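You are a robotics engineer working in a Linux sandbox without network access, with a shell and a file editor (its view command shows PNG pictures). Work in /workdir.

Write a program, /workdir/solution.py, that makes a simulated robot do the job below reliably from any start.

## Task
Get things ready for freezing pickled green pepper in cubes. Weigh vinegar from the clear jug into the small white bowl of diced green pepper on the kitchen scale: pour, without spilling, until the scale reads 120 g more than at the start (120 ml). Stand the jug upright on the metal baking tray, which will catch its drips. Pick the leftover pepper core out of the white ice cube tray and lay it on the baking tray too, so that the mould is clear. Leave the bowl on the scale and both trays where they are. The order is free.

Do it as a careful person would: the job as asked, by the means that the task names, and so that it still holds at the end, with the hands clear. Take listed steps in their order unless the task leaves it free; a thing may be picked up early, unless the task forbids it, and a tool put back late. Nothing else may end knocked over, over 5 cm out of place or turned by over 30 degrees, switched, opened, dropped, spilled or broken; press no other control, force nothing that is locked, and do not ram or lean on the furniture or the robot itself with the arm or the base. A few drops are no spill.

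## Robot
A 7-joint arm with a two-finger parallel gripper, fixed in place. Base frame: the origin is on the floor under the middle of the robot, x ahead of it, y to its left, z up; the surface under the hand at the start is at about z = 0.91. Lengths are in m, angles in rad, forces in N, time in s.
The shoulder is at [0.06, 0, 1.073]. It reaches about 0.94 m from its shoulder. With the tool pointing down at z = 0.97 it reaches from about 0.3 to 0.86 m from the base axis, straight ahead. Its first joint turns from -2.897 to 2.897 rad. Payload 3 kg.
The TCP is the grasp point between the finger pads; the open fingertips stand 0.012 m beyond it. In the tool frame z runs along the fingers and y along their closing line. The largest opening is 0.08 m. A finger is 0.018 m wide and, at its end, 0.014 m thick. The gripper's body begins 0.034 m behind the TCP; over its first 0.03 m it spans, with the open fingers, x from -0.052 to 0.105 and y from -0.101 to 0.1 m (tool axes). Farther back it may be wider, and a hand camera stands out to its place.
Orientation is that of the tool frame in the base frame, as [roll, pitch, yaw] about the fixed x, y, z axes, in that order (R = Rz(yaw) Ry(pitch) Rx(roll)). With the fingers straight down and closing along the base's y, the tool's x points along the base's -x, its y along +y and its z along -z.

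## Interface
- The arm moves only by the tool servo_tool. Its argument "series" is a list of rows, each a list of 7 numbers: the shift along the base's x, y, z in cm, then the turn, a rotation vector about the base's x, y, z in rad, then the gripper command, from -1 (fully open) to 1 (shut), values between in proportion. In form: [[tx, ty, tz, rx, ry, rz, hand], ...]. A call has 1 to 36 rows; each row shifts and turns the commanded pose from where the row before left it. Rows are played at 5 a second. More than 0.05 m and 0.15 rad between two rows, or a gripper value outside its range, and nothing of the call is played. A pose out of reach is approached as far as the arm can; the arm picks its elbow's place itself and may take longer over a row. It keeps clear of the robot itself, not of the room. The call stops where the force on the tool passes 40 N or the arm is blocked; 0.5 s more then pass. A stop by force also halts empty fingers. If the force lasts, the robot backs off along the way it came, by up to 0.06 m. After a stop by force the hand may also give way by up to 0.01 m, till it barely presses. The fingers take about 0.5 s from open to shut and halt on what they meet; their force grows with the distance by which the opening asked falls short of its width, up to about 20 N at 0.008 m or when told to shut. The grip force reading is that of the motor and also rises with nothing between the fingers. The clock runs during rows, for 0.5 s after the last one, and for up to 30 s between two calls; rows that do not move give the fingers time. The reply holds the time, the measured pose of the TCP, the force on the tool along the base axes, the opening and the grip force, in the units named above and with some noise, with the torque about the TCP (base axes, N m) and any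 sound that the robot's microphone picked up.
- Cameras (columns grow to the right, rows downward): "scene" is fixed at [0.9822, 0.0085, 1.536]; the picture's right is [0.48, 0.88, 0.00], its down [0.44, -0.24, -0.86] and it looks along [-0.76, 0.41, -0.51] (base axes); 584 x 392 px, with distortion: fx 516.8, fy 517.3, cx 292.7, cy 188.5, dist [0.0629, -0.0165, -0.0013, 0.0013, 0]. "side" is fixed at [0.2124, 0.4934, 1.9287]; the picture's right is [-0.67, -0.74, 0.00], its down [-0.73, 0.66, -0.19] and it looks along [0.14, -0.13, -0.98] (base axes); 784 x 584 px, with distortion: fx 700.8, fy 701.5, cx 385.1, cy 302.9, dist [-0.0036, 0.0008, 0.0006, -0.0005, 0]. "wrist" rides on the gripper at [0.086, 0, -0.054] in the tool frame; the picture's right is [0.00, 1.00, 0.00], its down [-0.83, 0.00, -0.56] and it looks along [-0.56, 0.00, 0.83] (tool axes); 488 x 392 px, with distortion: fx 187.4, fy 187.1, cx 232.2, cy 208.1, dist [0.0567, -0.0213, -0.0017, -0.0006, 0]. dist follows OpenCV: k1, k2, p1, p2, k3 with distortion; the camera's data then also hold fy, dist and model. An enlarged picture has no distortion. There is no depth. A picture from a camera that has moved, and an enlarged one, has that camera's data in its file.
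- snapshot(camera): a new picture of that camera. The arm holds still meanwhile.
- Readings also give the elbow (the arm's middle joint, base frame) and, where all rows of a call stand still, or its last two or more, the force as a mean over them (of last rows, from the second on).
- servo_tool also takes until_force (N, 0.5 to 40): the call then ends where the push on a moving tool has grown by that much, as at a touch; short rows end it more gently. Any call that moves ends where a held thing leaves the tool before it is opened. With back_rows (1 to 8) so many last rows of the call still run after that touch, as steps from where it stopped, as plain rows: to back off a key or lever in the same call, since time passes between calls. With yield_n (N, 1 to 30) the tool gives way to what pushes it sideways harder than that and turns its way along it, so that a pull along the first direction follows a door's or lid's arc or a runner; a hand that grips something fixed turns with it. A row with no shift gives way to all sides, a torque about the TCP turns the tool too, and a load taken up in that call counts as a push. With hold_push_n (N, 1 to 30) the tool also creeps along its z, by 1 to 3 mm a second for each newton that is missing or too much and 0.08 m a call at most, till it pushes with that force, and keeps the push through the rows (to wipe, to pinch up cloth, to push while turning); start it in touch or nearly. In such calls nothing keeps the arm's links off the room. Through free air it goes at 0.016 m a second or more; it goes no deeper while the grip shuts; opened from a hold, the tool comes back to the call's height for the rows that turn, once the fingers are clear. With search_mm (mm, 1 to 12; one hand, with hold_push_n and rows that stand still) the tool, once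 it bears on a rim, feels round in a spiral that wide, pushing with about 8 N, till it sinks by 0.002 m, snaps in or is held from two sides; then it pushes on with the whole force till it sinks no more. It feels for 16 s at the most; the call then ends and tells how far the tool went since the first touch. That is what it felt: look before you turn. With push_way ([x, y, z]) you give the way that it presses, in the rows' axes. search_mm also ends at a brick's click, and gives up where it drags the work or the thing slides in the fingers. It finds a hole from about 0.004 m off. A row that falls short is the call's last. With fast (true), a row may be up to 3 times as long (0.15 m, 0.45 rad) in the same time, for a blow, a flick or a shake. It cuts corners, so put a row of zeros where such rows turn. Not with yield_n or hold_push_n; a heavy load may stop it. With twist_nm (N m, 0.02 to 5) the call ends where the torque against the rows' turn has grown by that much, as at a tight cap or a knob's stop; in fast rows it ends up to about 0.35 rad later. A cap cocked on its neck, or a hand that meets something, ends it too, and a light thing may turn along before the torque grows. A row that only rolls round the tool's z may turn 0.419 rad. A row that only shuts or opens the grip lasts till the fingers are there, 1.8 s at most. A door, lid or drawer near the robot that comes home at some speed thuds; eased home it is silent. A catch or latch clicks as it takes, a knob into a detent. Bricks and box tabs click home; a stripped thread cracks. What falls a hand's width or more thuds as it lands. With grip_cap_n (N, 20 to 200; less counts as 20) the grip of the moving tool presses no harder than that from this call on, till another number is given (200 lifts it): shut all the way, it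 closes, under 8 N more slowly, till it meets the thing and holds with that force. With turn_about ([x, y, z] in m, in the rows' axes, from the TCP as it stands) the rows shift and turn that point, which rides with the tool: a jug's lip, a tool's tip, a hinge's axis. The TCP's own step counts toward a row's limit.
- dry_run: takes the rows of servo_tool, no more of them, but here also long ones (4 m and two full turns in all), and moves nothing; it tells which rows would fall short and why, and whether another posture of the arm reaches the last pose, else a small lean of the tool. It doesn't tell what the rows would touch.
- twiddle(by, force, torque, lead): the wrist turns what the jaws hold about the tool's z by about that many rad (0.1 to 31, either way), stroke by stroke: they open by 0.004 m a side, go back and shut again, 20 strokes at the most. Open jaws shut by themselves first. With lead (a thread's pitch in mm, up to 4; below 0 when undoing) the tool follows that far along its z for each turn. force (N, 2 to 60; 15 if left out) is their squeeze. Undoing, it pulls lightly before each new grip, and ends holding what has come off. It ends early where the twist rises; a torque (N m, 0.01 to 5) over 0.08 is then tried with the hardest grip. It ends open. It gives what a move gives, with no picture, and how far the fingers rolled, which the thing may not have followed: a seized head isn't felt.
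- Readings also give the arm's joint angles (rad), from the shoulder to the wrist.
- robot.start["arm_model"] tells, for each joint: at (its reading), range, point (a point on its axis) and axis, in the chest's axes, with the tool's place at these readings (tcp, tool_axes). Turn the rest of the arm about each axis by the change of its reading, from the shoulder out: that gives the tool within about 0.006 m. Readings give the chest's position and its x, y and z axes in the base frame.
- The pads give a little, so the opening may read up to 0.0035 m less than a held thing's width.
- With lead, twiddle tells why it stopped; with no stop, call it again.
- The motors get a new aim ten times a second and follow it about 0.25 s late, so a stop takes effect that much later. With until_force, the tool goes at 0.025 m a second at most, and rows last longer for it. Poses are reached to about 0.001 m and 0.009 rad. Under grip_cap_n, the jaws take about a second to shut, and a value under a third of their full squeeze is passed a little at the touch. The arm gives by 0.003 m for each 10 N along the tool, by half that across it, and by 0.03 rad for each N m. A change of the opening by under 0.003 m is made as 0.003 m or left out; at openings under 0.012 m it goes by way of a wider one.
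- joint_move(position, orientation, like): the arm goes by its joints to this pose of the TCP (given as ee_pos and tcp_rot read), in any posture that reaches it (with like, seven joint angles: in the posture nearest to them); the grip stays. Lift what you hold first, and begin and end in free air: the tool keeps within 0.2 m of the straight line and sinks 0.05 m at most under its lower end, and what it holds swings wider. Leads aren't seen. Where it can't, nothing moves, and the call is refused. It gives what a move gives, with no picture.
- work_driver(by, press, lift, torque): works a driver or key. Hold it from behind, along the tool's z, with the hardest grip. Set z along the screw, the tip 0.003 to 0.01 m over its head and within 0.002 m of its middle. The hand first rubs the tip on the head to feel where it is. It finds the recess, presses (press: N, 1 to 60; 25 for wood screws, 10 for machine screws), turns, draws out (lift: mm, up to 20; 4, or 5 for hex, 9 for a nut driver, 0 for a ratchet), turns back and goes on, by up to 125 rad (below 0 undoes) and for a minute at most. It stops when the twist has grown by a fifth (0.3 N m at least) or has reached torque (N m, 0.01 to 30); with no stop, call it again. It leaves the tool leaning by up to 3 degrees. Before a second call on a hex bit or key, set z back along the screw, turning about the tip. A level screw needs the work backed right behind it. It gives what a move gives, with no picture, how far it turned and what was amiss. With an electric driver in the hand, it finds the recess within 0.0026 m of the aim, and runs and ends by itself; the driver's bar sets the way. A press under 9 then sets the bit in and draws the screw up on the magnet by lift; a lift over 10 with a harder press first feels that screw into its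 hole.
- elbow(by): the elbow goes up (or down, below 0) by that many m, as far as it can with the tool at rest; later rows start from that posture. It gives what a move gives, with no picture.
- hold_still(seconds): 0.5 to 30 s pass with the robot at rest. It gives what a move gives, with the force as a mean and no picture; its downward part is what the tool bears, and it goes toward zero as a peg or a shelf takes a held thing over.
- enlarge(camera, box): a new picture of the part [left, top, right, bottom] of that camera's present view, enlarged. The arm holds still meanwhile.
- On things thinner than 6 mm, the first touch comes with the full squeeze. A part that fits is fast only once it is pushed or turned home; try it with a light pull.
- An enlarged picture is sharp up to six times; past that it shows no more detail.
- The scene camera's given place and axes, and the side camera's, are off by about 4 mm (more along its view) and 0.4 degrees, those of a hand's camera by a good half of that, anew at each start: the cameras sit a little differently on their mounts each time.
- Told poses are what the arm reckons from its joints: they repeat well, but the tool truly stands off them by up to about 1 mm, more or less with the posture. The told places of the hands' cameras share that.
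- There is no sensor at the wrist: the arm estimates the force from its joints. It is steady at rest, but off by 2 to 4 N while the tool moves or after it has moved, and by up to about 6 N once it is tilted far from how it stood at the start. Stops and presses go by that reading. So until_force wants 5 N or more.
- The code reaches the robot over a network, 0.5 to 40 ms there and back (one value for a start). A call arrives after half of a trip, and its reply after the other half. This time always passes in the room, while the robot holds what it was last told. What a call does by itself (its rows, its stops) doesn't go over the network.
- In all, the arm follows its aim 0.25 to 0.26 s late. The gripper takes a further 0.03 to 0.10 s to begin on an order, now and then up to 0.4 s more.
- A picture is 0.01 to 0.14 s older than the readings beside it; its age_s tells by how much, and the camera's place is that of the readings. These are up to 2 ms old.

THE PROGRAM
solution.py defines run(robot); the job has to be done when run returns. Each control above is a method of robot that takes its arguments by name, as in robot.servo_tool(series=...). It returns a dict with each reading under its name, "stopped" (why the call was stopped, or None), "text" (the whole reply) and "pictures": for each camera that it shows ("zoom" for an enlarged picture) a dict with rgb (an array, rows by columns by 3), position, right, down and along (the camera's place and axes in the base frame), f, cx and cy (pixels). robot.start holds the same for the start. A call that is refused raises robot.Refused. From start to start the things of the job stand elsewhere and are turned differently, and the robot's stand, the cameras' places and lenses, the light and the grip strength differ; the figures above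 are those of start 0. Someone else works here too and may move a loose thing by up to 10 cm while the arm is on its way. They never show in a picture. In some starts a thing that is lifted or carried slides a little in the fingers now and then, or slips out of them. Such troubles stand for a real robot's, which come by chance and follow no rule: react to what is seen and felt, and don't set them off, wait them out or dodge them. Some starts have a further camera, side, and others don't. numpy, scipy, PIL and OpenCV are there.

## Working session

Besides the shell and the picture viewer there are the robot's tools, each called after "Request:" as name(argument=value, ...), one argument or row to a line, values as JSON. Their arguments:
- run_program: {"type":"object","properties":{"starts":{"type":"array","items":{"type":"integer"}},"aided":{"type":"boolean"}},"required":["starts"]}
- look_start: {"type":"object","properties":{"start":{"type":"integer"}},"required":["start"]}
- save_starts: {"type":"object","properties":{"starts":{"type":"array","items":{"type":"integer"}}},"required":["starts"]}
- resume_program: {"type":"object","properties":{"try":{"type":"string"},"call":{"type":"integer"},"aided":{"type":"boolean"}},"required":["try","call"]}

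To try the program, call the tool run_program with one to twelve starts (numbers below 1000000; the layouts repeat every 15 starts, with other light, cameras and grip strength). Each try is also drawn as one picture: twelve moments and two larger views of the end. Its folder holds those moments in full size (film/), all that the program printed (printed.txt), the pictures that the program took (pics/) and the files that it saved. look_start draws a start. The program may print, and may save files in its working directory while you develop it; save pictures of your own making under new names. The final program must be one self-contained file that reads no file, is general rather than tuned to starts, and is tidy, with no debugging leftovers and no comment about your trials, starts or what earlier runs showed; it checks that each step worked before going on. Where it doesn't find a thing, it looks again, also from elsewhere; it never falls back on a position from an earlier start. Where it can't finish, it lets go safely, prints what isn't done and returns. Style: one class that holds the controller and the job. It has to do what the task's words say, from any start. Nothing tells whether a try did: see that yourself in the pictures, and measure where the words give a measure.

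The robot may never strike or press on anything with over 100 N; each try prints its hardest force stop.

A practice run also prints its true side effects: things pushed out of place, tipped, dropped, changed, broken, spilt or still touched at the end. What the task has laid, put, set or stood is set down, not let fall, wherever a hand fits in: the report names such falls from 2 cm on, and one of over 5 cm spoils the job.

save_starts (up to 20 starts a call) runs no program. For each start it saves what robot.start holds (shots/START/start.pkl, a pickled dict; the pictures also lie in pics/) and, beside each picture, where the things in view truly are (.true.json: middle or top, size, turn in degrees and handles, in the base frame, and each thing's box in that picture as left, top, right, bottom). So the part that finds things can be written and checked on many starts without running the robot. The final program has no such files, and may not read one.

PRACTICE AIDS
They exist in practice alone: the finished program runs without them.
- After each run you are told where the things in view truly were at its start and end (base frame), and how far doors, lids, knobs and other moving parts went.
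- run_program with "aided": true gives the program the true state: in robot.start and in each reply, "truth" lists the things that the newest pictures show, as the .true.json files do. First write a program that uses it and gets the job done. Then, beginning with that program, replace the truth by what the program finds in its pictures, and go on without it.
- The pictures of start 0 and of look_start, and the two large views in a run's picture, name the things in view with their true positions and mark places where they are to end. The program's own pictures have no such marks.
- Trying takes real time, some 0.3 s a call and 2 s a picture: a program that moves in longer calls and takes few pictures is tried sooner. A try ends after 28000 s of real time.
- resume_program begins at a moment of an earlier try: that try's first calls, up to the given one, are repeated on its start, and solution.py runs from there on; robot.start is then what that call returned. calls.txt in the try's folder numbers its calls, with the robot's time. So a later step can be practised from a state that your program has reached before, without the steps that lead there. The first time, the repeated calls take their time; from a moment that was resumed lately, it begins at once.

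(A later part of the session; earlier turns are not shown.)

Request:
run_program(
  starts=[31,38,40,41],
  aided=true,
)

```text
start 31: the program ran to its end; ended at 88 s after 85 calls; force stops 0; side effects: none; picture: runs/048_start31/film.png
truly, at the start (base frame, m): measuring jug middle [0.552, 0.332, 0.982], turned -43.0 degrees; small white bowl middle [0.421, 0.577, 0.961], turned 135.0 degrees; tray top [0.356, 0.222, 0.914], turned -32.0 degrees; red pepper core middle [0.147, 0.414, 0.958], turned -140.0 degrees; dish soap flip lid middle [0.732, 0.379, 1.129], turned to -0.0 degrees (shut 0.0, open 150.0); baking tray middle [0.356, 0.222, 0.919], turned -32.0 degrees; dish soap middle [0.733, 0.379, 1.016], turned -45.0 degrees; kitchen scale tare button middle [0.385, 0.463, 0.929], slid to -0.0 (shut 0.0, open 0.002)
truly, at the end (base frame, m): measuring jug middle [0.552, 0.332, 0.982], turned -43.0 degrees; small white bowl middle [0.421, 0.577, 0.961], turned 135.0 degrees; tray top [0.356, 0.222, 0.914], turned -32.0 degrees; red pepper core middle [0.281, 0.265, 0.93], turned 7.0 degrees; baking tray middle [0.356, 0.222, 0.919], turned -32.0 degrees; kitchen scale tare button middle [0.385, 0.463, 0.929], slid to -0.0 (shut 0.0, open 0.002); ice cube tray middle [0.17, 0.403, 0.926], turned -135.0 degrees; green pepper chunk middle [0.42, 0.546, 0.935], turned -94.0 degrees; green pepper chunk middle [0.393, 0.564, 0.935], turned -149.0 degrees; green pepper chunk middle [0.447, 0.56, 0.935], turned -37.0 degrees; kitchen scale middle [0.407, 0.563, 0.919], turned -45.0 degrees; green pepper chunk middle [0.396, 0.593, 0.935], turned 152.0 degrees; green pepper chunk middle [0.449, 0.592, 0.935], turned 23.0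 degrees; dish soap flip lid middle [0.732, 0.379, 1.129], turned to -0.0 degrees (shut 0.0, open 150.0)
truly, parts that move: dish soap flip lid turns from 0 (shut) to 150 (open) degrees: -0 at the start, -0 to -0 on the way, -0 at the end; kitchen scale tare button slides from 0 (shut) to 2 (open) mm: -0 at the start, -0 to -0 on the way, -0 at the end
[12 15s]  grip ((0.0), (0.018)) aside 0 h 0.05 floor 0.032
[26 29s] INJECT ALARM drop (-0.013-0.017j)
[37 39s]  grip ((30.0), (0.018)) aside 0 h 0.05 floor 0.032
[50 53s] INJECT ALARM drop (0.068-0.088j)
[61 62s]  grip ((30.0), (0.0145)) aside 4 h 0.0145 floor 0.0
RESULT Error: None [((0.0), (0.018)), ((30.0), (0.018)), ((30.0), (0.0

start 38: the program ran to its end; ended at 93 s after 85 calls; force stops 0; side effects: none; picture: runs/048_start38/film.png
truly, at the start (base frame, m): measuring jug middle [0.553, 0.351, 0.982], turned 148.0 degrees; small white bowl middle [0.477, 0.562, 0.961], turned 135.0 degrees; tray top [0.4, 0.187, 0.914], turned 135.0 degrees; red pepper core middle [0.203, 0.399, 0.958], turned -140.0 degrees; baking tray middle [0.4, 0.187, 0.919], turned 135.0 degrees; dish soap flip lid middle [0.788, 0.364, 1.129], turned to -0.0 degrees (shut 0.0, open 150.0); kitchen scale tare button middle [0.441, 0.448, 0.929], slid to -0.0 (shut 0.0, open 0.002); dish soap middle [0.788, 0.364, 1.016], turned -45.0 degrees
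truly, at the end (base frame, m): measuring jug middle [0.553, 0.351, 0.982], turned 148.0 degrees; small white bowl middle [0.477, 0.562, 0.961], turned 135.0 degrees; tray top [0.4, 0.187, 0.914], turned 135.0 degrees; red pepper core middle [0.34, 0.243, 0.931], turned 88.0 degrees; baking tray middle [0.4, 0.187, 0.919], turned 135.0 degrees; kitchen scale tare button middle [0.441, 0.448, 0.929], slid to -0.0 (shut 0.0, open 0.002); ice cube tray middle [0.223, 0.392, 0.926], turned -135.0 degrees; green pepper chunk middle [0.475, 0.531, 0.935], turned -94.0 degrees; green pepper chunk middle [0.449, 0.549, 0.935], turned -149.0 degrees; green pepper chunk middle [0.502, 0.545, 0.935], turned -37.0 degrees; kitchen scale middle [0.463, 0.548, 0.919], turned -45.0 degrees; green pepper chunk middle [0.452, 0.578, 0.935], turned 152.0 degrees; green pepper chunk middle [0.504, 0.577, 0.935], turned 23.0 degrees; top sink unit drawer middle [0.386, 0.358, 0.788], slid to 0.0 (shut 0.0, open 0.475); dish soap flip lid middle [0.788, 0.364, 1.129], turned to -0.0 degrees (shut 0.0, open 150.0)
truly, parts that move: dish soap flip lid turns from 0 (shut) to 150 (open) degrees: -0 at the start, -0 to -0 on the way, -0 at the end; kitchen scale tare button slides from 0 (shut) to 2 (open) mm: -0 at the start, -0 to -0 on the way, -0 at the end; top sink unit drawer slides from 0 (shut) to 475 (open) mm: 0 at the start, 0 to 0 on the way, 0 at the end; second sink unit drawer slides from 0 (shut) to 475 (open) mm: 0 at the start, 0 to 0 on the way, 0 at the end
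[11 14s]  grip ((0.0), (0.018)) aside 0 h 0.05 floor 0.032
[22 26s] INJECT ALARM drop (-0.016-0.078j)
[33 35s]  grip ((150.0), (0.018)) aside 4 h 0.018 floor 0.0
[48 52s] INJECT ALARM drop (-0.006-0.086j)
[62 65s]  grip ((30.0), (0.018)) aside 4 h 0.018 floor 0.0
RESULT Error: None [((0.0), (0.018)), ((150.0), (0.018)), ((30.0), (0.

start 40: the program ran to its end; ended at 108 s after 106 calls; force stops 0; side effects: none; picture: runs/048_start40/film.png
truly, at the start (base frame, m): measuring jug middle [0.688, -0.112, 0.982], turned 5.0 degrees; small white bowl middle [0.732, 0.11, 0.961], turned 90.0 degrees; tray top [0.398, -0.179, 0.914], turned -10.0 degrees; red pepper core middle [0.423, 0.188, 0.958], turned 175.0 degrees; kitchen scale tare button middle [0.626, 0.055, 0.929], slid to -0.0 (shut 0.0, open 0.002); ice cube tray middle [0.432, 0.17, 0.926], turned -180.0 degrees; green pepper chunk middle [0.709, 0.089, 0.935], turned -139.0 degrees; green pepper chunk middle [0.703, 0.121, 0.935], turned 166.0 degrees; green pepper chunk middle [0.738, 0.08, 0.935], turned -82.0 degrees; kitchen scale middle [0.712, 0.11, 0.919], turned -90.0 degrees; green pepper chunk middle [0.726, 0.139, 0.935], turned 107.0 degrees; baking tray middle [0.398, -0.179, 0.919], turned -10.0 degrees; green pepper chunk middle [0.762, 0.101, 0.935], turned -22.0 degrees; dish soap flip lid middle [0.812, -0.25, 1.129], turned to -0.0 degrees (shut 0.0, open 150.0); top sink unit drawer middle [0.526, 0.03, 0.788], slid to 0.0 (shut 0.0, open 0.475)
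truly, at the end (base frame, m): measuring jug middle [0.688, -0.112, 0.982], turned 5.0 degrees; small white bowl middle [0.732, 0.11, 0.961], turned 90.0 degrees; tray top [0.398, -0.179, 0.914], turned -10.0 degrees; red pepper core middle [0.511, -0.193, 0.933], turned 138.0 degrees; dish soap flip lid middle [0.812, -0.25, 1.129], turned to -0.0 degrees (shut 0.0, open 150.0); baking tray middle [0.398, -0.179, 0.919], turned -10.0 degrees; dish soap middle [0.812, -0.25, 1.016], turned -90.0 degrees; kitchen scale tare button middle [0.626, 0.055, 0.929], slid to -0.0 (shut 0.0, open 0.002); green pepper chunk middle [0.709, 0.089, 0.935], turned -139.0 degrees; green pepper chunk middle [0.738, 0.08, 0.935], turned -82.0 degrees; green pepper chunk middle [0.703, 0.121, 0.935], turned 166.0 degrees; kitchen scale middle [0.712, 0.11, 0.919], turned -90.0 degrees; plug middle [0.822, -0.39, 0.926], turned -90.0 degrees; tap spout middle [0.75, -0.58, 1.182], turned to 0.0 degrees (shut 0.0, open 60.0); green pepper chunk middle [0.762, 0.101, 0.935], turned -22.0 degrees
truly, parts that move: kitchen scale tare button slides from 0 (shut) to 2 (open) mm: -0 at the start, -0 to -0 on the way, -0 at the end; dish soap flip lid turns from 0 (shut) to 150 (open) degrees: -0 at the start, -0 to -0 on the way, -0 at the end; top sink unit drawer slides from 0 (shut) to 475 (open) mm: 0 at the start, 0 to 0 on the way, 0 at the end; tap spout turns from 0 (shut) to 60 (open) degrees: 0 at the start, 0 to 0 on the way, 0 at the end
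[10 12s]  grip ((0.0), (0.018)) aside 0 h 0.05 floor 0.032
[23 26s] INJECT ALARM drop (0.019-0.178j)
[36 36s]  grip ((150.0), (0.018)) aside 0 h 0.018 floor 0.0
[53 55s] INJECT ALARM drop (0.055-0.018j)
[64 64s]  grip ((30.0), (0.018)) aside 0 h 0.05 floor 0.032
[77 78s] TROUBLE RuntimeError('stopped in row 2: the held thing left the tool; the commanded pose is now the measured one') play [
[85 84s]  grip ((0.0), (0.0145)) aside 0 h 0.0465 floor 0.032
RESULT Error: None [((0.0), (0.018)), ((150.0), (0.018)), ((30.0), (0.

start 41: the program ran to its end; ended at 113 s after 107 calls; force stops 0; side effects: none; picture: runs/048_start41/film.png
truly, at the start (base frame, m): measuring jug middle [0.634, -0.084, 0.982], turned 110.0 degrees; small white bowl middle [0.703, 0.16, 0.961], turned 90.0 degrees; tray top [0.384, -0.082, 0.914], turned 109.0 degrees; red pepper core middle [0.394, 0.238, 0.958], turned 175.0 degrees; baking tray middle [0.384, -0.082, 0.919], turned 109.0 degrees; kitchen scale tare button middle [0.597, 0.105, 0.929], slid to -0.0 (shut 0.0, open 0.002); dish soap flip lid middle [0.783, -0.2, 1.129], turned to -0.0 degrees (shut 0.0, open 150.0); ice cube tray middle [0.403, 0.22, 0.926], turned -180.0 degrees; green pepper chunk middle [0.68, 0.139, 0.935], turned -139.0 degrees; green pepper chunk middle [0.674, 0.171, 0.935], turned 166.0 degrees; green pepper chunk middle [0.709, 0.13, 0.935], turned -82.0 degrees; kitchen scale middle [0.683, 0.16, 0.919], turned -90.0 degrees; dish soap middle [0.783, -0.2, 1.016], turned -90.0 degrees; green pepper chunk middle [0.697, 0.189, 0.935], turned 107.0 degrees; green pepper chunk middle [0.733, 0.151, 0.935], turned -22.0 degrees
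truly, at the end (base frame, m): measuring jug middle [0.634, -0.084, 0.982], turned 110.0 degrees; small white bowl middle [0.703, 0.16, 0.961], turned 90.0 degrees; tray top [0.383, -0.096, 0.914], turned 107.0 degrees; red pepper core middle [0.41, -0.181, 0.931], turned 163.0 degrees; baking tray middle [0.383, -0.096, 0.919], turned 107.0 degrees; dish soap flip lid middle [0.783, -0.2, 1.129], turned to -0.0 degrees (shut 0.0, open 150.0); dish soap middle [0.783, -0.2, 1.016], turned -90.0 degrees; kitchen scale tare button middle [0.597, 0.105, 0.929], slid to -0.0 (shut 0.0, open 0.002); tap spout middle [0.75, -0.53, 1.182], turned to 0.0 degrees (shut 0.0, open 60.0)
truly, parts that move: kitchen scale tare button slides from 0 (shut) to 2 (open) mm: -0 at the start, -0 to -0 on the way, -0 at the end; dish soap flip lid turns from 0 (shut) to 150 (open) degrees: -0 at the start, -0 to -0 on the way, -0 at the end; second sink unit drawer slides from 0 (shut) to 475 (open) mm: 0 at the start, 0 to 0 on the way, 0 at the end; top sink unit drawer slides from 0 (shut) to 475 (open) mm: 0 at the start, 0 to 0 on the way, 0 at the end; tap spout turns from 0 (shut) to 60 (open) degrees: 0 at the start, 0 to 0 on the way, 0 at the end
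[10 12s]  grip ((0.0), (0.018)) aside 0 h 0.05 floor 0.032
[22 24s] INJECT ALARM drop (-0.004-0.131j)
[34 34s]  grip ((90.0), (0.018)) aside 0 h 0.018 floor 0.0
[47 50s] INJECT ALARM drop (-0.009-0.014j)
[58 61s]  grip ((30.0), (0.018)) aside 0 h 0.05 floor 0.032
  MOVED tray 75 [0.384, -0.082, 0.914] [0.383, -0.096, 0.914]
  MOVED baking tray 75 [0.384, -0.082, 0.919] [0.383, -0.096, 0.919]
[75 80s] TROUBLE RuntimeError('stopped in row 8: the held thing left the tool; the commanded pose is now the measured one') play [
[85 87s]  grip ((0.0), (0.0145)) aside 0 h 0.0145 floor 0.0
RESULT Error: None [((0.0), (0.018)), ((90.0), (0.018)), ((30.0), (0.0
```

```bash
cd /workdir; cat sol.py aid.py > solution.py
```

```text
(no output)
```

Request:
run_program(
  starts=[30,42,43,44,45,46],
  aided=true,
)

```text
start 30: the program ran to its end; ended at 149 s after 166 calls; force stops 0; side effects: none; picture: runs/049_start30/film.png
truly, at the start (base frame, m): measuring jug middle [0.576, 0.4, 0.982], turned -140.0 degrees; small white bowl middle [0.422, 0.653, 0.961], turned 135.0 degrees; tray top [0.315, 0.27, 0.914], turned 39.0 degrees; red pepper core middle [0.148, 0.489, 0.958], turned -140.0 degrees; baking tray middle [0.315, 0.27, 0.919], turned 39.0 degrees; dish soap flip lid middle [0.733, 0.454, 1.129], turned to -0.0 degrees (shut 0.0, open 150.0)
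truly, at the end (base frame, m): measuring jug middle [0.276, 0.23, 0.986], turned -47.0 degrees; small white bowl middle [0.422, 0.653, 0.961], turned 135.0 degrees; tray top [0.315, 0.27, 0.914], turned 39.0 degrees; red pepper core middle [0.38, 0.32, 0.931], turned -141.0 degrees; baking tray middle [0.315, 0.27, 0.919], turned 39.0 degrees; ice cube tray middle [0.168, 0.483, 0.926], turned -135.0 degrees; kitchen scale tare button middle [0.386, 0.539, 0.929], slid to -0.0 (shut 0.0, open 0.002); green pepper chunk middle [0.391, 0.626, 0.935], turned -101.0 degrees; green pepper chunk middle [0.445, 0.63, 0.935], turned 72.0 degrees; kitchen scale middle [0.408, 0.639, 0.919], turned -45.0 degrees; green pepper chunk middle [0.427, 0.647, 0.935], turned -50.0 degrees; green pepper chunk middle [0.393, 0.669, 0.935], turned -138.0 degrees
truly, parts that move: dish soap flip lid turns from 0 (shut) to 150 (open) degrees: -0 at the start, -0 to -0 on the way, -0 at the end; kitchen scale tare button slides from 0 (shut) to 2 (open) mm: -0 at the start, -0 to -0 on the way, -0 at the end; freezer door turns from 0 (shut) to 112 (open) degrees: 0 at the start, 0 to 0 on the way, 0 at the end
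The scale reads 119 g more than at the start.

start 42: the program ran to its end; ended at 149 s after 166 calls; force stops 0; side effects: none; picture: runs/049_start42/film.png
truly, at the start (base frame, m): measuring jug middle [0.677, 0.342, 0.982], turned -161.0 degrees; small white bowl middle [0.477, 0.633, 0.961], turned 135.0 degrees; tray top [0.431, 0.18, 0.914], turned -124.0 degrees; red pepper core middle [0.203, 0.47, 0.958], turned -140.0 degrees; baking tray middle [0.431, 0.18, 0.919], turned -124.0 degrees
truly, at the end (base frame, m): measuring jug middle [0.412, 0.111, 0.986], turned -52.0 degrees; small white bowl middle [0.477, 0.633, 0.961], turned 135.0 degrees; tray top [0.431, 0.18, 0.914], turned -124.0 degrees; red pepper core middle [0.478, 0.251, 0.931], turned -133.0 degrees; baking tray middle [0.431, 0.18, 0.919], turned -124.0 degrees; dish soap flip lid middle [0.788, 0.435, 1.129], turned to -0.0 degrees (shut 0.0, open 150.0); tap spout middle [0.941, 0.12, 1.182], turned to 0.0 degrees (shut 0.0, open 60.0)
truly, parts that move: kitchen scale tare button slides from 0 (shut) to 2 (open) mm: -0 at the start, -0 to -0 on the way, -0 at the end; dish soap flip lid turns from 0 (shut) to 150 (open) degrees: -0 at the start, -0 to -0 on the way, -0 at the end; tap spout turns from 0 (shut) to 60 (open) degrees: 0 at the start, 0 to 0 on the way, 0 at the end
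The scale reads 120 g more than at the start.

start 43: the program ran to its end; ended at 138 s after 149 calls; force stops 0; side effects: none; picture: runs/049_start43/film.png
truly, at the start (base frame, m): measuring jug middle [0.596, 0.296, 0.982], turned -148.0 degrees; small white bowl middle [0.472, 0.557, 0.961], turned 135.0 degrees; tray top [0.395, 0.182, 0.914], turned 135.0 degrees; red pepper core middle [0.198, 0.394, 0.958], turned -140.0 degrees
truly, at the end (base frame, m): measuring jug middle [0.444, 0.134, 0.986], turned -55.0 degrees; small white bowl middle [0.472, 0.557, 0.961], turned 135.0 degrees; tray top [0.395, 0.182, 0.914], turned 135.0 degrees; red pepper core middle [0.33, 0.243, 0.931], turned -145.0 degrees; baking tray middle [0.395, 0.182, 0.919], turned 135.0 degrees; kitchen scale tare button middle [0.436, 0.443, 0.929], slid to -0.0 (shut 0.0, open 0.002); dish soap flip lid middle [0.783, 0.359, 1.129], turned to -0.0 degrees (shut 0.0, open 150.0); ice cube tray middle [0.218, 0.388, 0.926], turned -135.0 degrees
truly, parts that move: kitchen scale tare button slides from 0 (shut) to 2 (open) mm: -0 at the start, -0 to -0 on the way, -0 at the end; dish soap flip lid turns from 0 (shut) to 150 (open) degrees: -0 at the start, -0 to -0 on the way, -0 at the end; tap spout turns from 0 (shut) to 60 (open) degrees: 0 at the start, 0 to 0 on the way, 0 at the end
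The scale reads 119 g more than at the start.

start 44: the program ran to its end; ended at 161 s after 178 calls; force stops 0; side effects: none; picture: runs/049_start44/film.png
truly, at the start (base frame, m): measuring jug middle [0.278, 0.71, 0.982], turned 80.0 degrees; small white bowl middle [0.09, 0.778, 0.961], turned 180.0 degrees; tray top [0.3, 0.458, 0.914], turned 180.0 degrees; red pepper core middle [0.012, 0.469, 0.958], turned -95.0 degrees; ice cube tray middle [0.03, 0.478, 0.926], turned -90.0 degrees; baking tray middle [0.3, 0.458, 0.919], turned 180.0 degrees; kitchen scale tare button middle [0.145, 0.672, 0.929], slid to -0.0 (shut 0.0, open 0.002); green pepper chunk middle [0.079, 0.749, 0.935], turned -104.0 degrees; green pepper chunk middle [0.111, 0.755, 0.935], turned -49.0 degrees
truly, at the end (base frame, m): measuring jug middle [0.376, 0.449, 0.986], turned -20.0 degrees; small white bowl middle [0.09, 0.778, 0.961], turned 180.0 degrees; tray top [0.3, 0.458, 0.914], turned 180.0 degrees; red pepper core middle [0.218, 0.457, 0.931], turned -87.0 degrees; baking tray middle [0.3, 0.458, 0.919], turned 180.0 degrees; kitchen scale tare button middle [0.145, 0.672, 0.929], slid to -0.0 (shut 0.0, open 0.002); dish soap flip lid middle [0.45, 0.857, 1.129], turned to -0.0 degrees (shut 0.0, open 150.0); ice cube tray middle [0.032, 0.478, 0.926], turned -90.0 degrees
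truly, parts that move: kitchen scale tare button slides from 0 (shut) to 2 (open) mm: -0 at the start, -0 to -0 on the way, -0 at the end; dish soap flip lid turns from 0 (shut) to 150 (open) degrees: -0 at the start, -0 to -0 on the way, -0 at the end; top sink unit drawer slides from 0 (shut) to 475 (open) mm: 0 at the start, 0 to 0 on the way, 0 at the end; second sink unit drawer slides from 0 (shut) to 475 (open) mm: 0 at the start, 0 to 0 on the way, 0 at the end
The scale reads 119 g more than at the start.

start 45: the program ran to its end; ended at 158 s after 170 calls; force stops 0; side effects: none; picture: runs/049_start45/film.png
truly, at the start (base frame, m): measuring jug middle [0.576, 0.4, 0.982], turned -140.0 degrees; small white bowl middle [0.422, 0.653, 0.961], turned 135.0 degrees; tray top [0.315, 0.27, 0.914], turned 39.0 degrees; red pepper core middle [0.148, 0.489, 0.958], turned -140.0 degrees; baking tray middle [0.315, 0.27, 0.919], turned 39.0 degrees; ice cube tray middle [0.168, 0.483, 0.926], turned -135.0 degrees; kitchen scale tare button middle [0.386, 0.539, 0.929], slid to -0.0 (shut 0.0, open 0.002)
truly, at the end (base frame, m): measuring jug middle [0.276, 0.227, 0.986], turned -48.0 degrees; small white bowl middle [0.422, 0.653, 0.961], turned 135.0 degrees; tray top [0.315, 0.27, 0.914], turned 39.0 degrees; red pepper core middle [0.383, 0.32, 0.931], turned -140.0 degrees; baking tray middle [0.315, 0.27, 0.919], turned 39.0 degrees; ice cube tray middle [0.168, 0.483, 0.926], turned -135.0 degrees; kitchen scale tare button middle [0.386, 0.539, 0.929], slid to -0.0 (shut 0.0, open 0.002); green pepper chunk middle [0.416, 0.622, 0.935], turned -95.0 degrees; green pepper chunk middle [0.395, 0.649, 0.935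], turned -147.0 degrees; kitchen scale middle [0.408, 0.639, 0.919], turned -45.0 degrees; green pepper chunk middle [0.423, 0.65, 0.935], turned -35.0 degrees; green pepper chunk middle [0.451, 0.657, 0.935], turned 20.0 degrees; green pepper chunk middle [0.416, 0.675, 0.935], turned 174.0 degrees
truly, parts that move: kitchen scale tare button slides from 0 (shut) to 2 (open) mm: -0 at the start, -0 to -0 on the way, -0 at the end; dish soap flip lid turns from 0 (shut) to 150 (open) degrees: -0 at the start, -0 to -0 on the way, -0 at the end; freezer door turns from 0 (shut) to 112 (open) degrees: 0 at the start, 0 to 0 on the way, 0 at the end
The scale reads 121 g more than at the start.

start 46: the program ran to its end; ended at 138 s after 167 calls; force stops 0; side effects: none; picture: runs/049_start46/film.png
truly, at the start (base frame, m): measuring jug middle [0.552, 0.332, 0.982], turned -42.0 degrees; small white bowl middle [0.421, 0.577, 0.961], turned 135.0 degrees; tray top [0.356, 0.222, 0.914], turned -32.0 degrees; red pepper core middle [0.147, 0.414, 0.958], turned -140.0 degrees; baking tray middle [0.356, 0.222, 0.919], turned -32.0 degrees; kitchen scale tare button middle [0.385, 0.463, 0.929], slid to -0.0 (shut 0.0, open 0.002); dish soap flip lid middle [0.732, 0.379, 1.129], turned to -0.0 degrees (shut 0.0, open 150.0); green pepper chunk middle [0.42, 0.546, 0.935], turned -94.0 degrees; ice cube tray middle [0.167, 0.407, 0.926], turned -135.0 degrees; green pepper chunk middle [0.393, 0.564, 0.935], turned -149.0 degrees; green pepper chunk middle [0.447, 0.56, 0.935], turned -37.0 degrees; kitchen scale middle [0.407, 0.563, 0.919], turned -45.0 degrees
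truly, at the end (base frame, m): measuring jug middle [0.42, 0.181, 0.986], turned -51.0 degrees; small white bowl middle [0.421, 0.577, 0.961], turned 135.0 degrees; tray top [0.356, 0.222, 0.914], turned -32.0 degrees; red pepper core middle [0.28, 0.267, 0.931], turned -143.0 degrees; baking tray middle [0.356, 0.222, 0.919], turned -32.0 degrees; kitchen scale tare button middle [0.385, 0.463, 0.929], slid to -0.0 (shut 0.0, open 0.002); dish soap flip lid middle [0.732, 0.379, 1.129], turned to -0.0 degrees (shut 0.0, open 150.0); ice cube tray middle [0.167, 0.407, 0.926], turned -135.0 degrees; dish soap middle [0.733, 0.379, 1.016], turned -45.0 degrees; green pepper chunk middle [0.418, 0.55, 0.935], turned -100.0 degrees; green pepper chunk middle [0.391, 0.564, 0.935], turned -148.0 degrees
truly, parts that move: kitchen scale tare button slides from 0 (shut) to 2 (open) mm: -0 at the start, -0 to -0 on the way, -0 at the end; dish soap flip lid turns from 0 (shut) to 150 (open) degrees: -0 at the start, -0 to -0 on the way, -0 at the end; tap spout turns from 0 (shut) to 60 (open) degrees: 0 at the start, 0 to 0 on the way, 0 at the end; top sink unit drawer slides from 0 (shut) to 475 (open) mm: 0 at the start, 0 to 0 on the way, 0 at the end
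The scale reads 120 g more than at the start.
```

```bash
cd /workdir && cp sol.py solution.py && cp sol.py old/sol_v1.py; awk 'length>120' sol.py | wc -l
```

```text
2
```

Request:
run_program(
  starts=[105,106,107,108,109,110,111,112,113,114,115,116],
)

```text
start 105: the program ran to its end; ended at 151 s after 164 calls; force stops 0; side effects: none; picture: runs/050_start105/film.png
truly, at the start (base frame, m): measuring jug middle [0.576, 0.4, 0.982], turned -140.0 degrees; small white bowl middle [0.422, 0.653, 0.961], turned 135.0 degrees; tray top [0.315, 0.27, 0.914], turned 39.0 degrees; red pepper core middle [0.148, 0.489, 0.958], turned -140.0 degrees; dish soap flip lid middle [0.733, 0.454, 1.129], turned to -0.0 degrees (shut 0.0, open 150.0); kitchen scale tare button middle [0.386, 0.539, 0.929], slid to -0.0 (shut 0.0, open 0.002); baking tray middle [0.315, 0.27, 0.919], turned 39.0 degrees; green pepper chunk middle [0.42, 0.622, 0.935], turned -94.0 degrees; green pepper chunk middle [0.447, 0.636, 0.935], turned -37.0 degrees; green pepper chunk middle [0.394, 0.64, 0.935], turned -149.0 degrees; kitchen scale middle [0.408, 0.639, 0.919], turned -45.0 degrees; dish soap middle [0.733, 0.455, 1.016], turned -45.0 degrees; ice cube tray middle [0.168, 0.483, 0.926], turned -135.0 degrees; green pepper chunk middle [0.397, 0.669, 0.935], turned 152.0 degrees; green pepper chunk middle [0.449, 0.668, 0.935], turned 23.0 degrees
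truly, at the end (base frame, m): measuring jug middle [0.288, 0.22, 0.986], turned -47.0 degrees; small white bowl middle [0.422, 0.653, 0.961], turned 135.0 degrees; tray top [0.315, 0.27, 0.914], turned 39.0 degrees; red pepper core middle [0.376, 0.327, 0.931], turned -146.0 degrees; baking tray middle [0.315, 0.27, 0.919], turned 39.0 degrees; ice cube tray middle [0.168, 0.483, 0.926], turned -135.0 degrees; kitchen scale tare button middle [0.386, 0.539, 0.929], slid to -0.0 (shut 0.0, open 0.002); green pepper chunk middle [0.41, 0.619, 0.935], turned -94.0 degrees; top sink unit drawer middle [0.351, 0.393, 0.788], slid to 0.0 (shut 0.0, open 0.475); green pepper chunk middle [0.399, 0.647, 0.935], turned -148.0 degrees; kitchen scale middle [0.408, 0.639, 0.919], turned -45.0 degrees; green pepper chunk middle [0.424, 0.666, 0.935], turned 20.0 degrees; green pepper chunk middle [0.457, 0.655, 0.935], turned 29.0 degrees
truly, parts that move: dish soap flip lid turns from 0 (shut) to 150 (open) degrees: -0 at the start, -0 to -0 on the way, -0 at the end; kitchen scale tare button slides from 0 (shut) to 2 (open) mm: -0 at the start, -0 to -0 on the way, -0 at the end; top sink unit drawer slides from 0 (shut) to 475 (open) mm: 0 at the start, 0 to 0 on the way, 0 at the end; freezer door turns from 0 (shut) to 112 (open) degrees: 0 at the start, 0 to 0 on the way, 0 at the end; second sink unit drawer slides from 0 (shut) to 475 (open) mm: 0 at the start, 0 to 0 on the way, 0 at the end
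The scale reads 121 g more than at the start.

start 106: the program ran to its end; ended at 140 s after 163 calls; force stops 0; side effects: none; picture: runs/050_start106/film.png
truly, at the start (base frame, m): measuring jug middle [0.552, 0.332, 0.982], turned -43.0 degrees; small white bowl middle [0.421, 0.577, 0.961], turned 135.0 degrees; tray top [0.356, 0.222, 0.914], turned -32.0 degrees; red pepper core middle [0.147, 0.414, 0.958], turned -140.0 degrees; ice cube tray middle [0.167, 0.407, 0.926], turned -135.0 degrees; freezer door middle [-0.233, 0.655, 1.265], turned to 0.0 degrees (shut 0.0, open 112.0)
truly, at the end (base frame, m): measuring jug middle [0.415, 0.182, 0.986], turned -51.0 degrees; small white bowl middle [0.421, 0.577, 0.961], turned 135.0 degrees; tray top [0.356, 0.222, 0.914], turned -32.0 degrees; red pepper core middle [0.285, 0.268, 0.931], turned -141.0 degrees; baking tray middle [0.356, 0.222, 0.919], turned -32.0 degrees; kitchen scale tare button middle [0.385, 0.463, 0.929], slid to -0.0 (shut 0.0, open 0.002); dish soap flip lid middle [0.732, 0.379, 1.129], turned to -0.0 degrees (shut 0.0, open 150.0); ice cube tray middle [0.167, 0.407, 0.926], turned -135.0 degrees; dish soap middle [0.733, 0.379, 1.016], turned -45.0 degrees
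truly, parts that move: freezer door turns from 0 (shut) to 112 (open) degrees: 0 at the start, 0 to 0 on the way, 0 at the end; kitchen scale tare button slides from 0 (shut) to 2 (open) mm: -0 at the start, -0 to -0 on the way, -0 at the end; top sink unit drawer slides from 0 (shut) to 475 (open) mm: 0 at the start, 0 to 0 on the way, 0 at the end; dish soap flip lid turns from 0 (shut) to 150 (open) degrees: -0 at the start, -0 to -0 on the way, -0 at the end; tap spout turns from 0 (shut) to 60 (open) degrees: 0 at the start, 0 to 0 on the way, 0 at the end
The scale reads 122 g more than at the start.

start 107: the program ran to its end; ended at 440 s after 432 calls; force stops 0; side effects: none; picture: runs/050_start107/film.png
truly, at the start (base frame, m): measuring jug middle [0.57, 0.424, 0.982], turned -5.0 degrees; small white bowl middle [0.45, 0.676, 0.961], turned 135.0 degrees; tray top [0.414, 0.218, 0.916], turned -59.0 degrees; red pepper core middle [0.176, 0.513, 0.958], turned -140.0 degrees; baking tray middle [0.414, 0.218, 0.921], turned -59.0 degrees; tap spout middle [0.905, 0.156, 1.182], turned to 0.0 degrees (shut 0.0, open 60.0); dish soap flip lid middle [0.76, 0.477, 1.129], turned to -0.0 degrees (shut 0.0, open 150.0)
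truly, at the end (base frame, m): measuring jug middle [0.52, 0.134, 1.003], turned -48.0 degrees; small white bowl middle [0.45, 0.676, 0.961], turned 135.0 degrees; tray top [0.417, 0.216, 0.916], turned -58.0 degrees; red pepper core middle [0.369, 0.29, 0.932], turned -142.0 degrees; ice cube tray middle [0.195, 0.506, 0.926], turned -135.0 degrees; kitchen scale tare button middle [0.414, 0.562, 0.929], slid to -0.0 (shut 0.0, open 0.002); green pepper chunk middle [0.421, 0.663, 0.935], turned -149.0 degrees; green pepper chunk middle [0.448, 0.645, 0.935], turned -94.0 degrees; kitchen scale middle [0.436, 0.662, 0.919], turned -45.0 degrees; green pepper chunk middle [0.424, 0.692, 0.935], turned 152.0 degrees; green pepper chunk middle [0.475, 0.659, 0.935], turned -37.0 degrees; green pepper chunk middle [0.477, 0.691, 0.935], turned 23.0 degrees; baking tray middle [0.417, 0.216, 0.921], turned -58.0 degrees
truly, parts that move: tap spout turns from 0 (shut) to 60 (open) degrees: 0 at the start, 0 to 0 on the way, 0 at the end; dish soap flip lid turns from 0 (shut) to 150 (open) degrees: -0 at the start, -0 to -0 on the way, -0 at the end; kitchen scale tare button slides from 0 (shut) to 2 (open) mm: -0 at the start, -0 to -0 on the way, -0 at the end; tap lever turns from 0 (shut) to 40 (open) degrees: -0 at the start, -0 to -0 on the way, -0 at the end
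Not done: weighing the vinegar and standing the jug on the baking tray (the jug is not to be seen).
The scale reads 0 g more than at the start.

start 108: the program ran to its end; ended at 230 s after 237 calls; force stops 0; side effects: spilled 6 ml or g; dice green was pushed out of place; dice green was pushed out of place; dice green was pushed out of place; something was spilt; picture: runs/050_start108/film.png
truly, at the start (base frame, m): measuring jug middle [0.575, 0.439, 0.982], turned 137.0 degrees; small white bowl middle [0.421, 0.654, 0.961], turned 135.0 degrees; tray top [0.315, 0.318, 0.914], turned 53.0 degrees; red pepper core middle [0.147, 0.491, 0.958], turned -140.0 degrees; baking tray middle [0.315, 0.318, 0.919], turned 53.0 degrees; kitchen scale tare button middle [0.385, 0.54, 0.929], slid to -0.0 (shut 0.0, open 0.002); ice cube tray middle [0.166, 0.484, 0.926], turned -135.0 degrees
truly, at the end (base frame, m): measuring jug middle [0.265, 0.24, 0.986], turned -48.0 degrees; small white bowl middle [0.42, 0.656, 0.961], turned 134.0 degrees; tray top [0.298, 0.293, 0.914], turned 46.0 degrees; red pepper core middle [0.35, 0.354, 0.931], turned -153.0 degrees; baking tray middle [0.298, 0.293, 0.919], turned 46.0 degrees; ice cube tray middle [0.166, 0.484, 0.926], turned -135.0 degrees; kitchen scale tare button middle [0.379, 0.544, 0.929], slid to -0.0 (shut 0.0, open 0.002); kitchen scale middle [0.405, 0.643, 0.919], turned -47.0 degrees
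truly, parts that move: kitchen scale tare button slides from 0 (shut) to 2 (open) mm: -0 at the start, -0 to -0 on the way, -0 at the end; dish soap flip lid turns from 0 (shut) to 150 (open) degrees: -0 at the start, -0 to -0 on the way, -0 at the end; freezer door turns from 0 (shut) to 112 (open) degrees: 0 at the start, 0 to 0 on the way, 0 at the end
The scale reads 119 g more than at the start.

start 109: the program ran to its end; ended at 178 s after 189 calls; force stops 0; side effects: none; picture: runs/050_start109/film.png
truly, at the start (base frame, m): measuring jug middle [0.606, 0.324, 0.982], turned -81.0 degrees; small white bowl middle [0.429, 0.584, 0.961], turned 135.0 degrees; tray top [0.363, 0.153, 0.914], turned -44.0 degrees; red pepper core middle [0.154, 0.421, 0.958], turned -140.0 degrees; ice cube tray middle [0.174, 0.414, 0.926], turned -135.0 degrees; kitchen scale tare button middle [0.392, 0.47, 0.929], slid to -0.0 (shut 0.0, open 0.002); green pepper chunk middle [0.4, 0.571, 0.935], turned -149.0 degrees; green pepper chunk middle [0.427, 0.553, 0.935], turned -94.0 degrees; green pepper chunk middle [0.403, 0.6, 0.935], turned 152.0 degrees; kitchen scale middle [0.414, 0.57, 0.919], turned -45.0 degrees; green pepper chunk middle [0.454, 0.567, 0.935], turned -37.0 degrees; green pepper chunk middle [0.456, 0.599, 0.935], turned 23.0 degrees; baking tray middle [0.363, 0.153, 0.919], turned -44.0 degrees
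truly, at the end (base frame, m): measuring jug middle [0.335, 0.187, 0.986], turned -52.0 degrees; small white bowl middle [0.429, 0.584, 0.961], turned 135.0 degrees; tray top [0.363, 0.153, 0.914], turned -44.0 degrees; red pepper core middle [0.424, 0.095, 0.931], turned -141.0 degrees; baking tray middle [0.363, 0.153, 0.919], turned -44.0 degrees; kitchen scale tare button middle [0.392, 0.47, 0.929], slid to -0.0 (shut 0.0, open 0.002); ice cube tray middle [0.174, 0.415, 0.926], turned -135.0 degrees; dish soap flip lid middle [0.739, 0.386, 1.129], turned to -0.0 degrees (shut 0.0, open 150.0); green pepper chunk middle [0.423, 0.565, 0.935], turned -99.0 degrees; green pepper chunk middle [0.401, 0.572, 0.935], turned -148.0 degrees; kitchen scale middle [0.414, 0.57, 0.919], turned -45.0 degrees; green pepper chunk middle [0.412, 0.593, 0.935], turned 152.0 degrees; dish soap middle [0.74, 0.386, 1.016], turned -45.0 degrees; green pepper chunk middle [0.449, 0.591, 0.935], turned -21.0 degrees
truly, parts that move: kitchen scale tare button slides from 0 (shut) to 2 (open) mm: -0 at the start, -0 to -0 on the way, -0 at the end; dish soap flip lid turns from 0 (shut) to 150 (open) degrees: -0 at the start, -0 to -0 on the way, -0 at the end; tap spout turns from 0 (shut) to 60 (open) degrees: 0 at the start, 0 to 0 on the way, 0 at the end
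The scale reads 122 g more than at the start.

start 110: the program ran to its end; ended at 138 s after 158 calls; force stops 0; side effects: none; picture: runs/050_start110/film.png
truly, at the start (base frame, m): measuring jug middle [0.51, 0.377, 0.982], turned -70.0 degrees; small white bowl middle [0.436, 0.591, 0.961], turned 135.0 degrees; tray top [0.348, 0.206, 0.914], turned 144.0 degrees; red pepper core middle [0.162, 0.428, 0.958], turned -140.0 degrees; baking tray middle [0.348, 0.206, 0.919], turned 144.0 degrees; dish soap flip lid middle [0.746, 0.393, 1.129], turned to -0.0 degrees (shut 0.0, open 150.0)
truly, at the end (base frame, m): measuring jug middle [0.406, 0.162, 0.986], turned -51.0 degrees; small white bowl middle [0.436, 0.591, 0.961], turned 135.0 degrees; tray top [0.348, 0.206, 0.914], turned 144.0 degrees; red pepper core middle [0.28, 0.256, 0.931], turned -139.0 degrees; baking tray middle [0.348, 0.206, 0.919], turned 144.0 degrees; kitchen scale tare button middle [0.4, 0.477, 0.929], slid to -0.0 (shut 0.0, open 0.002); dish soap flip lid middle [0.746, 0.393, 1.129], turned to -0.0 degrees (shut 0.0, open 150.0); ice cube tray middle [0.181, 0.421, 0.926], turned -135.0 degrees; dish soap middle [0.747, 0.393, 1.016], turned -45.0 degrees; green pepper chunk middle [0.433, 0.556, 0.935], turned -92.0 degrees
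truly, parts that move: dish soap flip lid turns from 0 (shut) to 150 (open) degrees: -0 at the start, -0 to -0 on the way, -0 at the end; kitchen scale tare button slides from 0 (shut) to 2 (open) mm: -0 at the start, -0 to -0 on the way, -0 at the end; top sink unit drawer slides from 0 (shut) to 475 (open) mm: 0 at the start, 0 to 0 on the way, 0 at the end; second sink unit drawer slides from 0 (shut) to 475 (open) mm: 0 at the start, 0 to 0 on the way, 0 at the end
The scale reads 120 g more than at the start.

start 111: the program ran to its end; ended at 140 s after 164 calls; force stops 0; side effects: none; picture: runs/050_start111/film.png
truly, at the start (base frame, m): measuring jug middle [0.556, 0.308, 0.982], turned 138.0 degrees; small white bowl middle [0.374, 0.6, 0.961], turned 135.0 degrees; tray top [0.328, 0.195, 0.914], turned 133.0 degrees; red pepper core middle [0.1, 0.437, 0.958], turned -140.0 degrees; ice cube tray middle [0.12, 0.43, 0.926], turned -135.0 degrees; freezer door middle [-0.269, 0.69, 1.265], turned to 0.0 degrees (shut 0.0, open 112.0); kitchen scale tare button middle [0.338, 0.486, 0.929], slid to -0.0 (shut 0.0, open 0.002)
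truly, at the end (base frame, m): measuring jug middle [0.376, 0.146, 0.986], turned -47.0 degrees; small white bowl middle [0.374, 0.6, 0.961], turned 135.0 degrees; tray top [0.328, 0.195, 0.914], turned 133.0 degrees; red pepper core middle [0.272, 0.265, 0.931], turned -144.0 degrees; baking tray middle [0.328, 0.195, 0.919], turned 133.0 degrees; dish soap flip lid middle [0.685, 0.402, 1.129], turned to -0.0 degrees (shut 0.0, open 150.0); dish soap middle [0.685, 0.402, 1.016], turned -45.0 degrees; kitchen scale tare button middle [0.338, 0.486, 0.929], slid to -0.0 (shut 0.0, open 0.002); green pepper chunk middle [0.375, 0.561, 0.935], turned -89.0 degrees
truly, parts that move: freezer door turns from 0 (shut) to 112 (open) degrees: 0 at the start, 0 to 0 on the way, 0 at the end; kitchen scale tare button slides from 0 (shut) to 2 (open) mm: -0 at the start, -0 to -0 on the way, -0 at the end; top sink unit drawer slides from 0 (shut) to 475 (open) mm: 0 at the start, 0 to 0 on the way, 0 at the end; dish soap flip lid turns from 0 (shut) to 150 (open) degrees: -0 at the start, -0 to -0 on the way, -0 at the end; second sink unit drawer slides from 0 (shut) to 475 (open) mm: 0 at the start, 0 to 0 on the way, 0 at the end; tap spout turns from 0 (shut) to 60 (open) degrees: 0 at the start, 0 to 0 on the way, 0 at the end
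The scale reads 121 g more than at the start.

start 112: the program ran to its end; ended at 142 s after 156 calls; force stops 0; side effects: none; picture: runs/050_start112/film.png
truly, at the start (base frame, m): measuring jug middle [0.547, 0.401, 0.982], turned 87.0 degrees; small white bowl middle [0.429, 0.646, 0.961], turned 135.0 degrees; tray top [0.351, 0.272, 0.914], turned 135.0 degrees; red pepper core middle [0.155, 0.483, 0.958], turned -140.0 degrees; baking tray middle [0.351, 0.272, 0.919], turned 135.0 degrees; ice cube tray middle [0.174, 0.477, 0.926], turned -135.0 degrees; kitchen scale tare button middle [0.392, 0.532, 0.929], slid to -0.0 (shut 0.0, open 0.002)
truly, at the end (base frame, m): measuring jug middle [0.396, 0.221, 0.986], turned -48.0 degrees; small white bowl middle [0.429, 0.646, 0.961], turned 135.0 degrees; tray top [0.351, 0.272, 0.914], turned 135.0 degrees; red pepper core middle [0.292, 0.33, 0.931], turned -140.0 degrees; baking tray middle [0.351, 0.272, 0.919], turned 135.0 degrees; kitchen scale tare button middle [0.392, 0.532, 0.929], slid to -0.0 (shut 0.0, open 0.002); dish soap flip lid middle [0.739, 0.448, 1.129], turned to -0.0 degrees (shut 0.0, open 150.0); ice cube tray middle [0.174, 0.476, 0.926], turned -135.0 degrees
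truly, parts that move: kitchen scale tare button slides from 0 (shut) to 2 (open) mm: -0 at the start, -0 to -0 on the way, -0 at the end; freezer door turns from 0 (shut) to 112 (open) degrees: 0 at the start, 0 to 0 on the way, 0 at the end; dish soap flip lid turns from 0 (shut) to 150 (open) degrees: -0 at the start, -0 to -0 on the way, -0 at the end
The scale reads 121 g more than at the start.

start 113: the program ran to its end; ended at 140 s after 154 calls; force stops 0; side effects: none; picture: runs/050_start113/film.png
truly, at the start (base frame, m): measuring jug middle [0.553, 0.351, 0.982], turned 148.0 degrees; small white bowl middle [0.477, 0.562, 0.961], turned 135.0 degrees; tray top [0.4, 0.187, 0.914], turned 135.0 degrees; red pepper core middle [0.203, 0.399, 0.958], turned -140.0 degrees; ice cube tray middle [0.223, 0.392, 0.926], turned -135.0 degrees; kitchen scale tare button middle [0.441, 0.448, 0.929], slid to -0.0 (shut 0.0, open 0.002); baking tray middle [0.4, 0.187, 0.919], turned 135.0 degrees; green pepper chunk middle [0.449, 0.549, 0.935], turned -149.0 degrees; green pepper chunk middle [0.475, 0.531, 0.935], turned -94.0 degrees; kitchen scale middle [0.463, 0.548, 0.919], turned -45.0 degrees; green pepper chunk middle [0.452, 0.578, 0.935], turned 152.0 degrees; green pepper chunk middle [0.502, 0.545, 0.935], turned -37.0 degrees; green pepper chunk middle [0.504, 0.577, 0.935], turned 23.0 degrees
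truly, at the end (base frame, m): measuring jug middle [0.449, 0.136, 0.986], turned -56.0 degrees; small white bowl middle [0.477, 0.562, 0.961], turned 135.0 degrees; tray top [0.4, 0.187, 0.914], turned 135.0 degrees; red pepper core middle [0.338, 0.248, 0.931], turned -142.0 degrees; baking tray middle [0.4, 0.187, 0.919], turned 135.0 degrees; kitchen scale tare button middle [0.441, 0.448, 0.929], slid to -0.0 (shut 0.0, open 0.002); dish soap flip lid middle [0.788, 0.364, 1.129], turned to -0.0 degrees (shut 0.0, open 150.0); ice cube tray middle [0.223, 0.393, 0.926], turned -135.0 degrees
truly, parts that move: kitchen scale tare button slides from 0 (shut) to 2 (open) mm: -0 at the start, -0 to -0 on the way, -0 at the end; dish soap flip lid turns from 0 (shut) to 150 (open) degrees: -0 at the start, -0 to -0 on the way, -0 at the end
The scale reads 120 g more than at the start.

start 114: the program ran to its end; ended at 146 s after 156 calls; force stops 0; side effects: none; picture: runs/050_start114/film.png
truly, at the start (base frame, m): measuring jug middle [0.318, -0.564, 0.982], turned 47.0 degrees; small white bowl middle [0.601, -0.403, 0.961], turned 45.0 degrees; tray top [0.164, -0.301, 0.914], turned 60.0 degrees; red pepper core middle [0.438, -0.129, 0.958], turned 130.0 degrees; ice cube tray middle [0.431, -0.148, 0.926], turned 135.0 degrees; freezer door middle [0.62, 0.269, 1.265], turned to 0.0 degrees (shut 0.0, open 112.0)
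truly, at the end (base frame, m): measuring jug middle [0.183, -0.257, 0.986], turned -146.0 degrees; small white bowl middle [0.601, -0.403, 0.961], turned 45.0 degrees; tray top [0.164, -0.301, 0.914], turned 60.0 degrees; red pepper core middle [0.117, -0.375, 0.931], turned 131.0 degrees; baking tray middle [0.164, -0.301, 0.919], turned 60.0 degrees; kitchen scale tare button middle [0.487, -0.367, 0.929], slid to -0.0 (shut 0.0, open 0.002); ice cube tray middle [0.431, -0.149, 0.926], turned 135.0 degrees; green pepper chunk middle [0.569, -0.403, 0.935], turned 178.0 degrees; dish soap flip lid middle [0.403, -0.714, 1.129], turned to -0.0 degrees (shut 0.0, open 150.0); green pepper chunk middle [0.586, -0.379, 0.935], turned 120.0 degrees; green pepper chunk middle [0.585, -0.414, 0.935], turned -125.0 degrees; top sink unit drawer middle [0.358, -0.315, 0.788], slid to 0.0 (shut 0.0, open 0.475); kitchen scale middle [0.587, -0.389, 0.919], turned -135.0 degrees; green pepper chunk middle [0.609, -0.391, 0.935], turned 65.0 degrees; green pepper chunk middle [0.609, -0.412, 0.935], turned -87.0 degrees; dish soap middle [0.403, -0.714, 1.016], turned -135.0 degrees
truly, parts that move: freezer door turns from 0 (shut) to 112 (open) degrees: 0 at the start, 0 to 0 on the way, 0 at the end; kitchen scale tare button slides from 0 (shut) to 2 (open) mm: -0 at the start, -0 to -0 on the way, -0 at the end; top sink unit drawer slides from 0 (shut) to 475 (open) mm: 0 at the start, 0 to 0 on the way, 0 at the end; dish soap flip lid turns from 0 (shut) to 150 (open) degrees: -0 at the start, -0 to -0 on the way, -0 at the end; second sink unit drawer slides from 0 (shut) to 475 (open) mm: 0 at the start, 0 to 0 on the way, 0 at the end; tap spout turns from 0 (shut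) to 60 (open) degrees: 0 at the start, 0 to 0 on the way, 0 at the end
The scale reads 119 g more than at the start.

start 115: the program ran to its end; ended at 168 s after 189 calls; force stops 0; side effects: none; picture: runs/050_start115/film.png
truly, at the start (base frame, m): measuring jug middle [0.688, -0.112, 0.982], turned 5.0 degrees; small white bowl middle [0.732, 0.11, 0.961], turned 90.0 degrees; tray top [0.398, -0.179, 0.914], turned -10.0 degrees; red pepper core middle [0.423, 0.188, 0.958], turned 175.0 degrees; ice cube tray middle [0.432, 0.17, 0.926], turned -180.0 degrees; kitchen scale tare button middle [0.626, 0.055, 0.929], slid to -0.0 (shut 0.0, open 0.002); green pepper chunk middle [0.703, 0.121, 0.935], turned 166.0 degrees; green pepper chunk middle [0.726, 0.139, 0.935], turned 107.0 degrees; green pepper chunk middle [0.709, 0.089, 0.935], turned -139.0 degrees; kitchen scale middle [0.712, 0.11, 0.919], turned -90.0 degrees; green pepper chunk middle [0.738, 0.08, 0.935], turned -82.0 degrees; green pepper chunk middle [0.762, 0.101, 0.935], turned -22.0 degrees
truly, at the end (base frame, m): measuring jug middle [0.341, -0.185, 0.986], turned -101.0 degrees; small white bowl middle [0.732, 0.11, 0.961], turned 90.0 degrees; tray top [0.398, -0.179, 0.914], turned -10.0 degrees; red pepper core middle [0.481, -0.194, 0.931], turned 175.0 degrees; baking tray middle [0.398, -0.179, 0.919], turned -10.0 degrees; kitchen scale tare button middle [0.626, 0.055, 0.929], slid to -0.0 (shut 0.0, open 0.002); dish soap flip lid middle [0.812, -0.25, 1.129], turned to -0.0 degrees (shut 0.0, open 150.0); ice cube tray middle [0.432, 0.17, 0.926], turned -180.0 degrees; dish soap middle [0.812, -0.25, 1.016], turned -90.0 degrees
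truly, parts that move: kitchen scale tare button slides from 0 (shut) to 2 (open) mm: -0 at the start, -0 to -0 on the way, -0 at the end; dish soap flip lid turns from 0 (shut) to 150 (open) degrees: -0 at the start, -0 to -0 on the way, -0 at the end; top sink unit drawer slides from 0 (shut) to 475 (open) mm: 0 at the start, 0 to 0 on the way, 0 at the end; second sink unit drawer slides from 0 (shut) to 475 (open) mm: 0 at the start, 0 to 0 on the way, 0 at the end; tap spout turns from 0 (shut) to 60 (open) degrees: 0 at the start, 0 to 0 on the way, 0 at the end
The scale reads 120 g more than at the start.

start 116: the program ran to its end; ended at 142 s after 159 calls; force stops 0; side effects: none; picture: runs/050_start116/film.png
truly, at the start (base frame, m): measuring jug middle [0.634, -0.084, 0.982], turned 110.0 degrees; small white bowl middle [0.703, 0.16, 0.961], turned 90.0 degrees; tray top [0.384, -0.082, 0.914], turned 109.0 degrees; red pepper core middle [0.394, 0.238, 0.958], turned 175.0 degrees; freezer door middle [0.298, 0.678, 1.265], turned to 0.0 degrees (shut 0.0, open 112.0); ice cube tray middle [0.403, 0.22, 0.926], turned -180.0 degrees
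truly, at the end (base frame, m): measuring jug middle [0.367, -0.041, 0.986], turned -95.0 degrees; small white bowl middle [0.703, 0.16, 0.961], turned 90.0 degrees; tray top [0.384, -0.082, 0.914], turned 109.0 degrees; red pepper core middle [0.413, -0.156, 0.931], turned 172.0 degrees; baking tray middle [0.384, -0.082, 0.919], turned 109.0 degrees; kitchen scale tare button middle [0.597, 0.105, 0.929], slid to -0.0 (shut 0.0, open 0.002); ice cube tray middle [0.403, 0.22, 0.926], turned -180.0 degrees; dish soap flip lid middle [0.783, -0.2, 1.129], turned to -0.0 degrees (shut 0.0, open 150.0); kitchen scale middle [0.683, 0.16, 0.919], turned -90.0 degrees; green pepper chunk middle [0.693, 0.178, 0.935], turned 170.0 degrees; dish soap middle [0.783, -0.2, 1.016], turned -90.0 degrees; green pepper chunk middle [0.717, 0.183, 0.935], turned 113.0 degrees
truly, parts that move: freezer door turns from 0 (shut) to 112 (open) degrees: 0 at the start, 0 to 0 on the way, 0 at the end; kitchen scale tare button slides from 0 (shut) to 2 (open) mm: -0 at the start, -0 to -0 on the way, -0 at the end; dish soap flip lid turns from 0 (shut) to 150 (open) degrees: -0 at the start, -0 to -0 on the way, -0 at the end; top sink unit drawer slides from 0 (shut) to 475 (open) mm: 0 at the start, 0 to 0 on the way, 0 at the end; second sink unit drawer slides from 0 (shut) to 475 (open) mm: 0 at the start, 0 to 0 on the way, 0 at the end
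The scale reads 119 g more than at the start.
```

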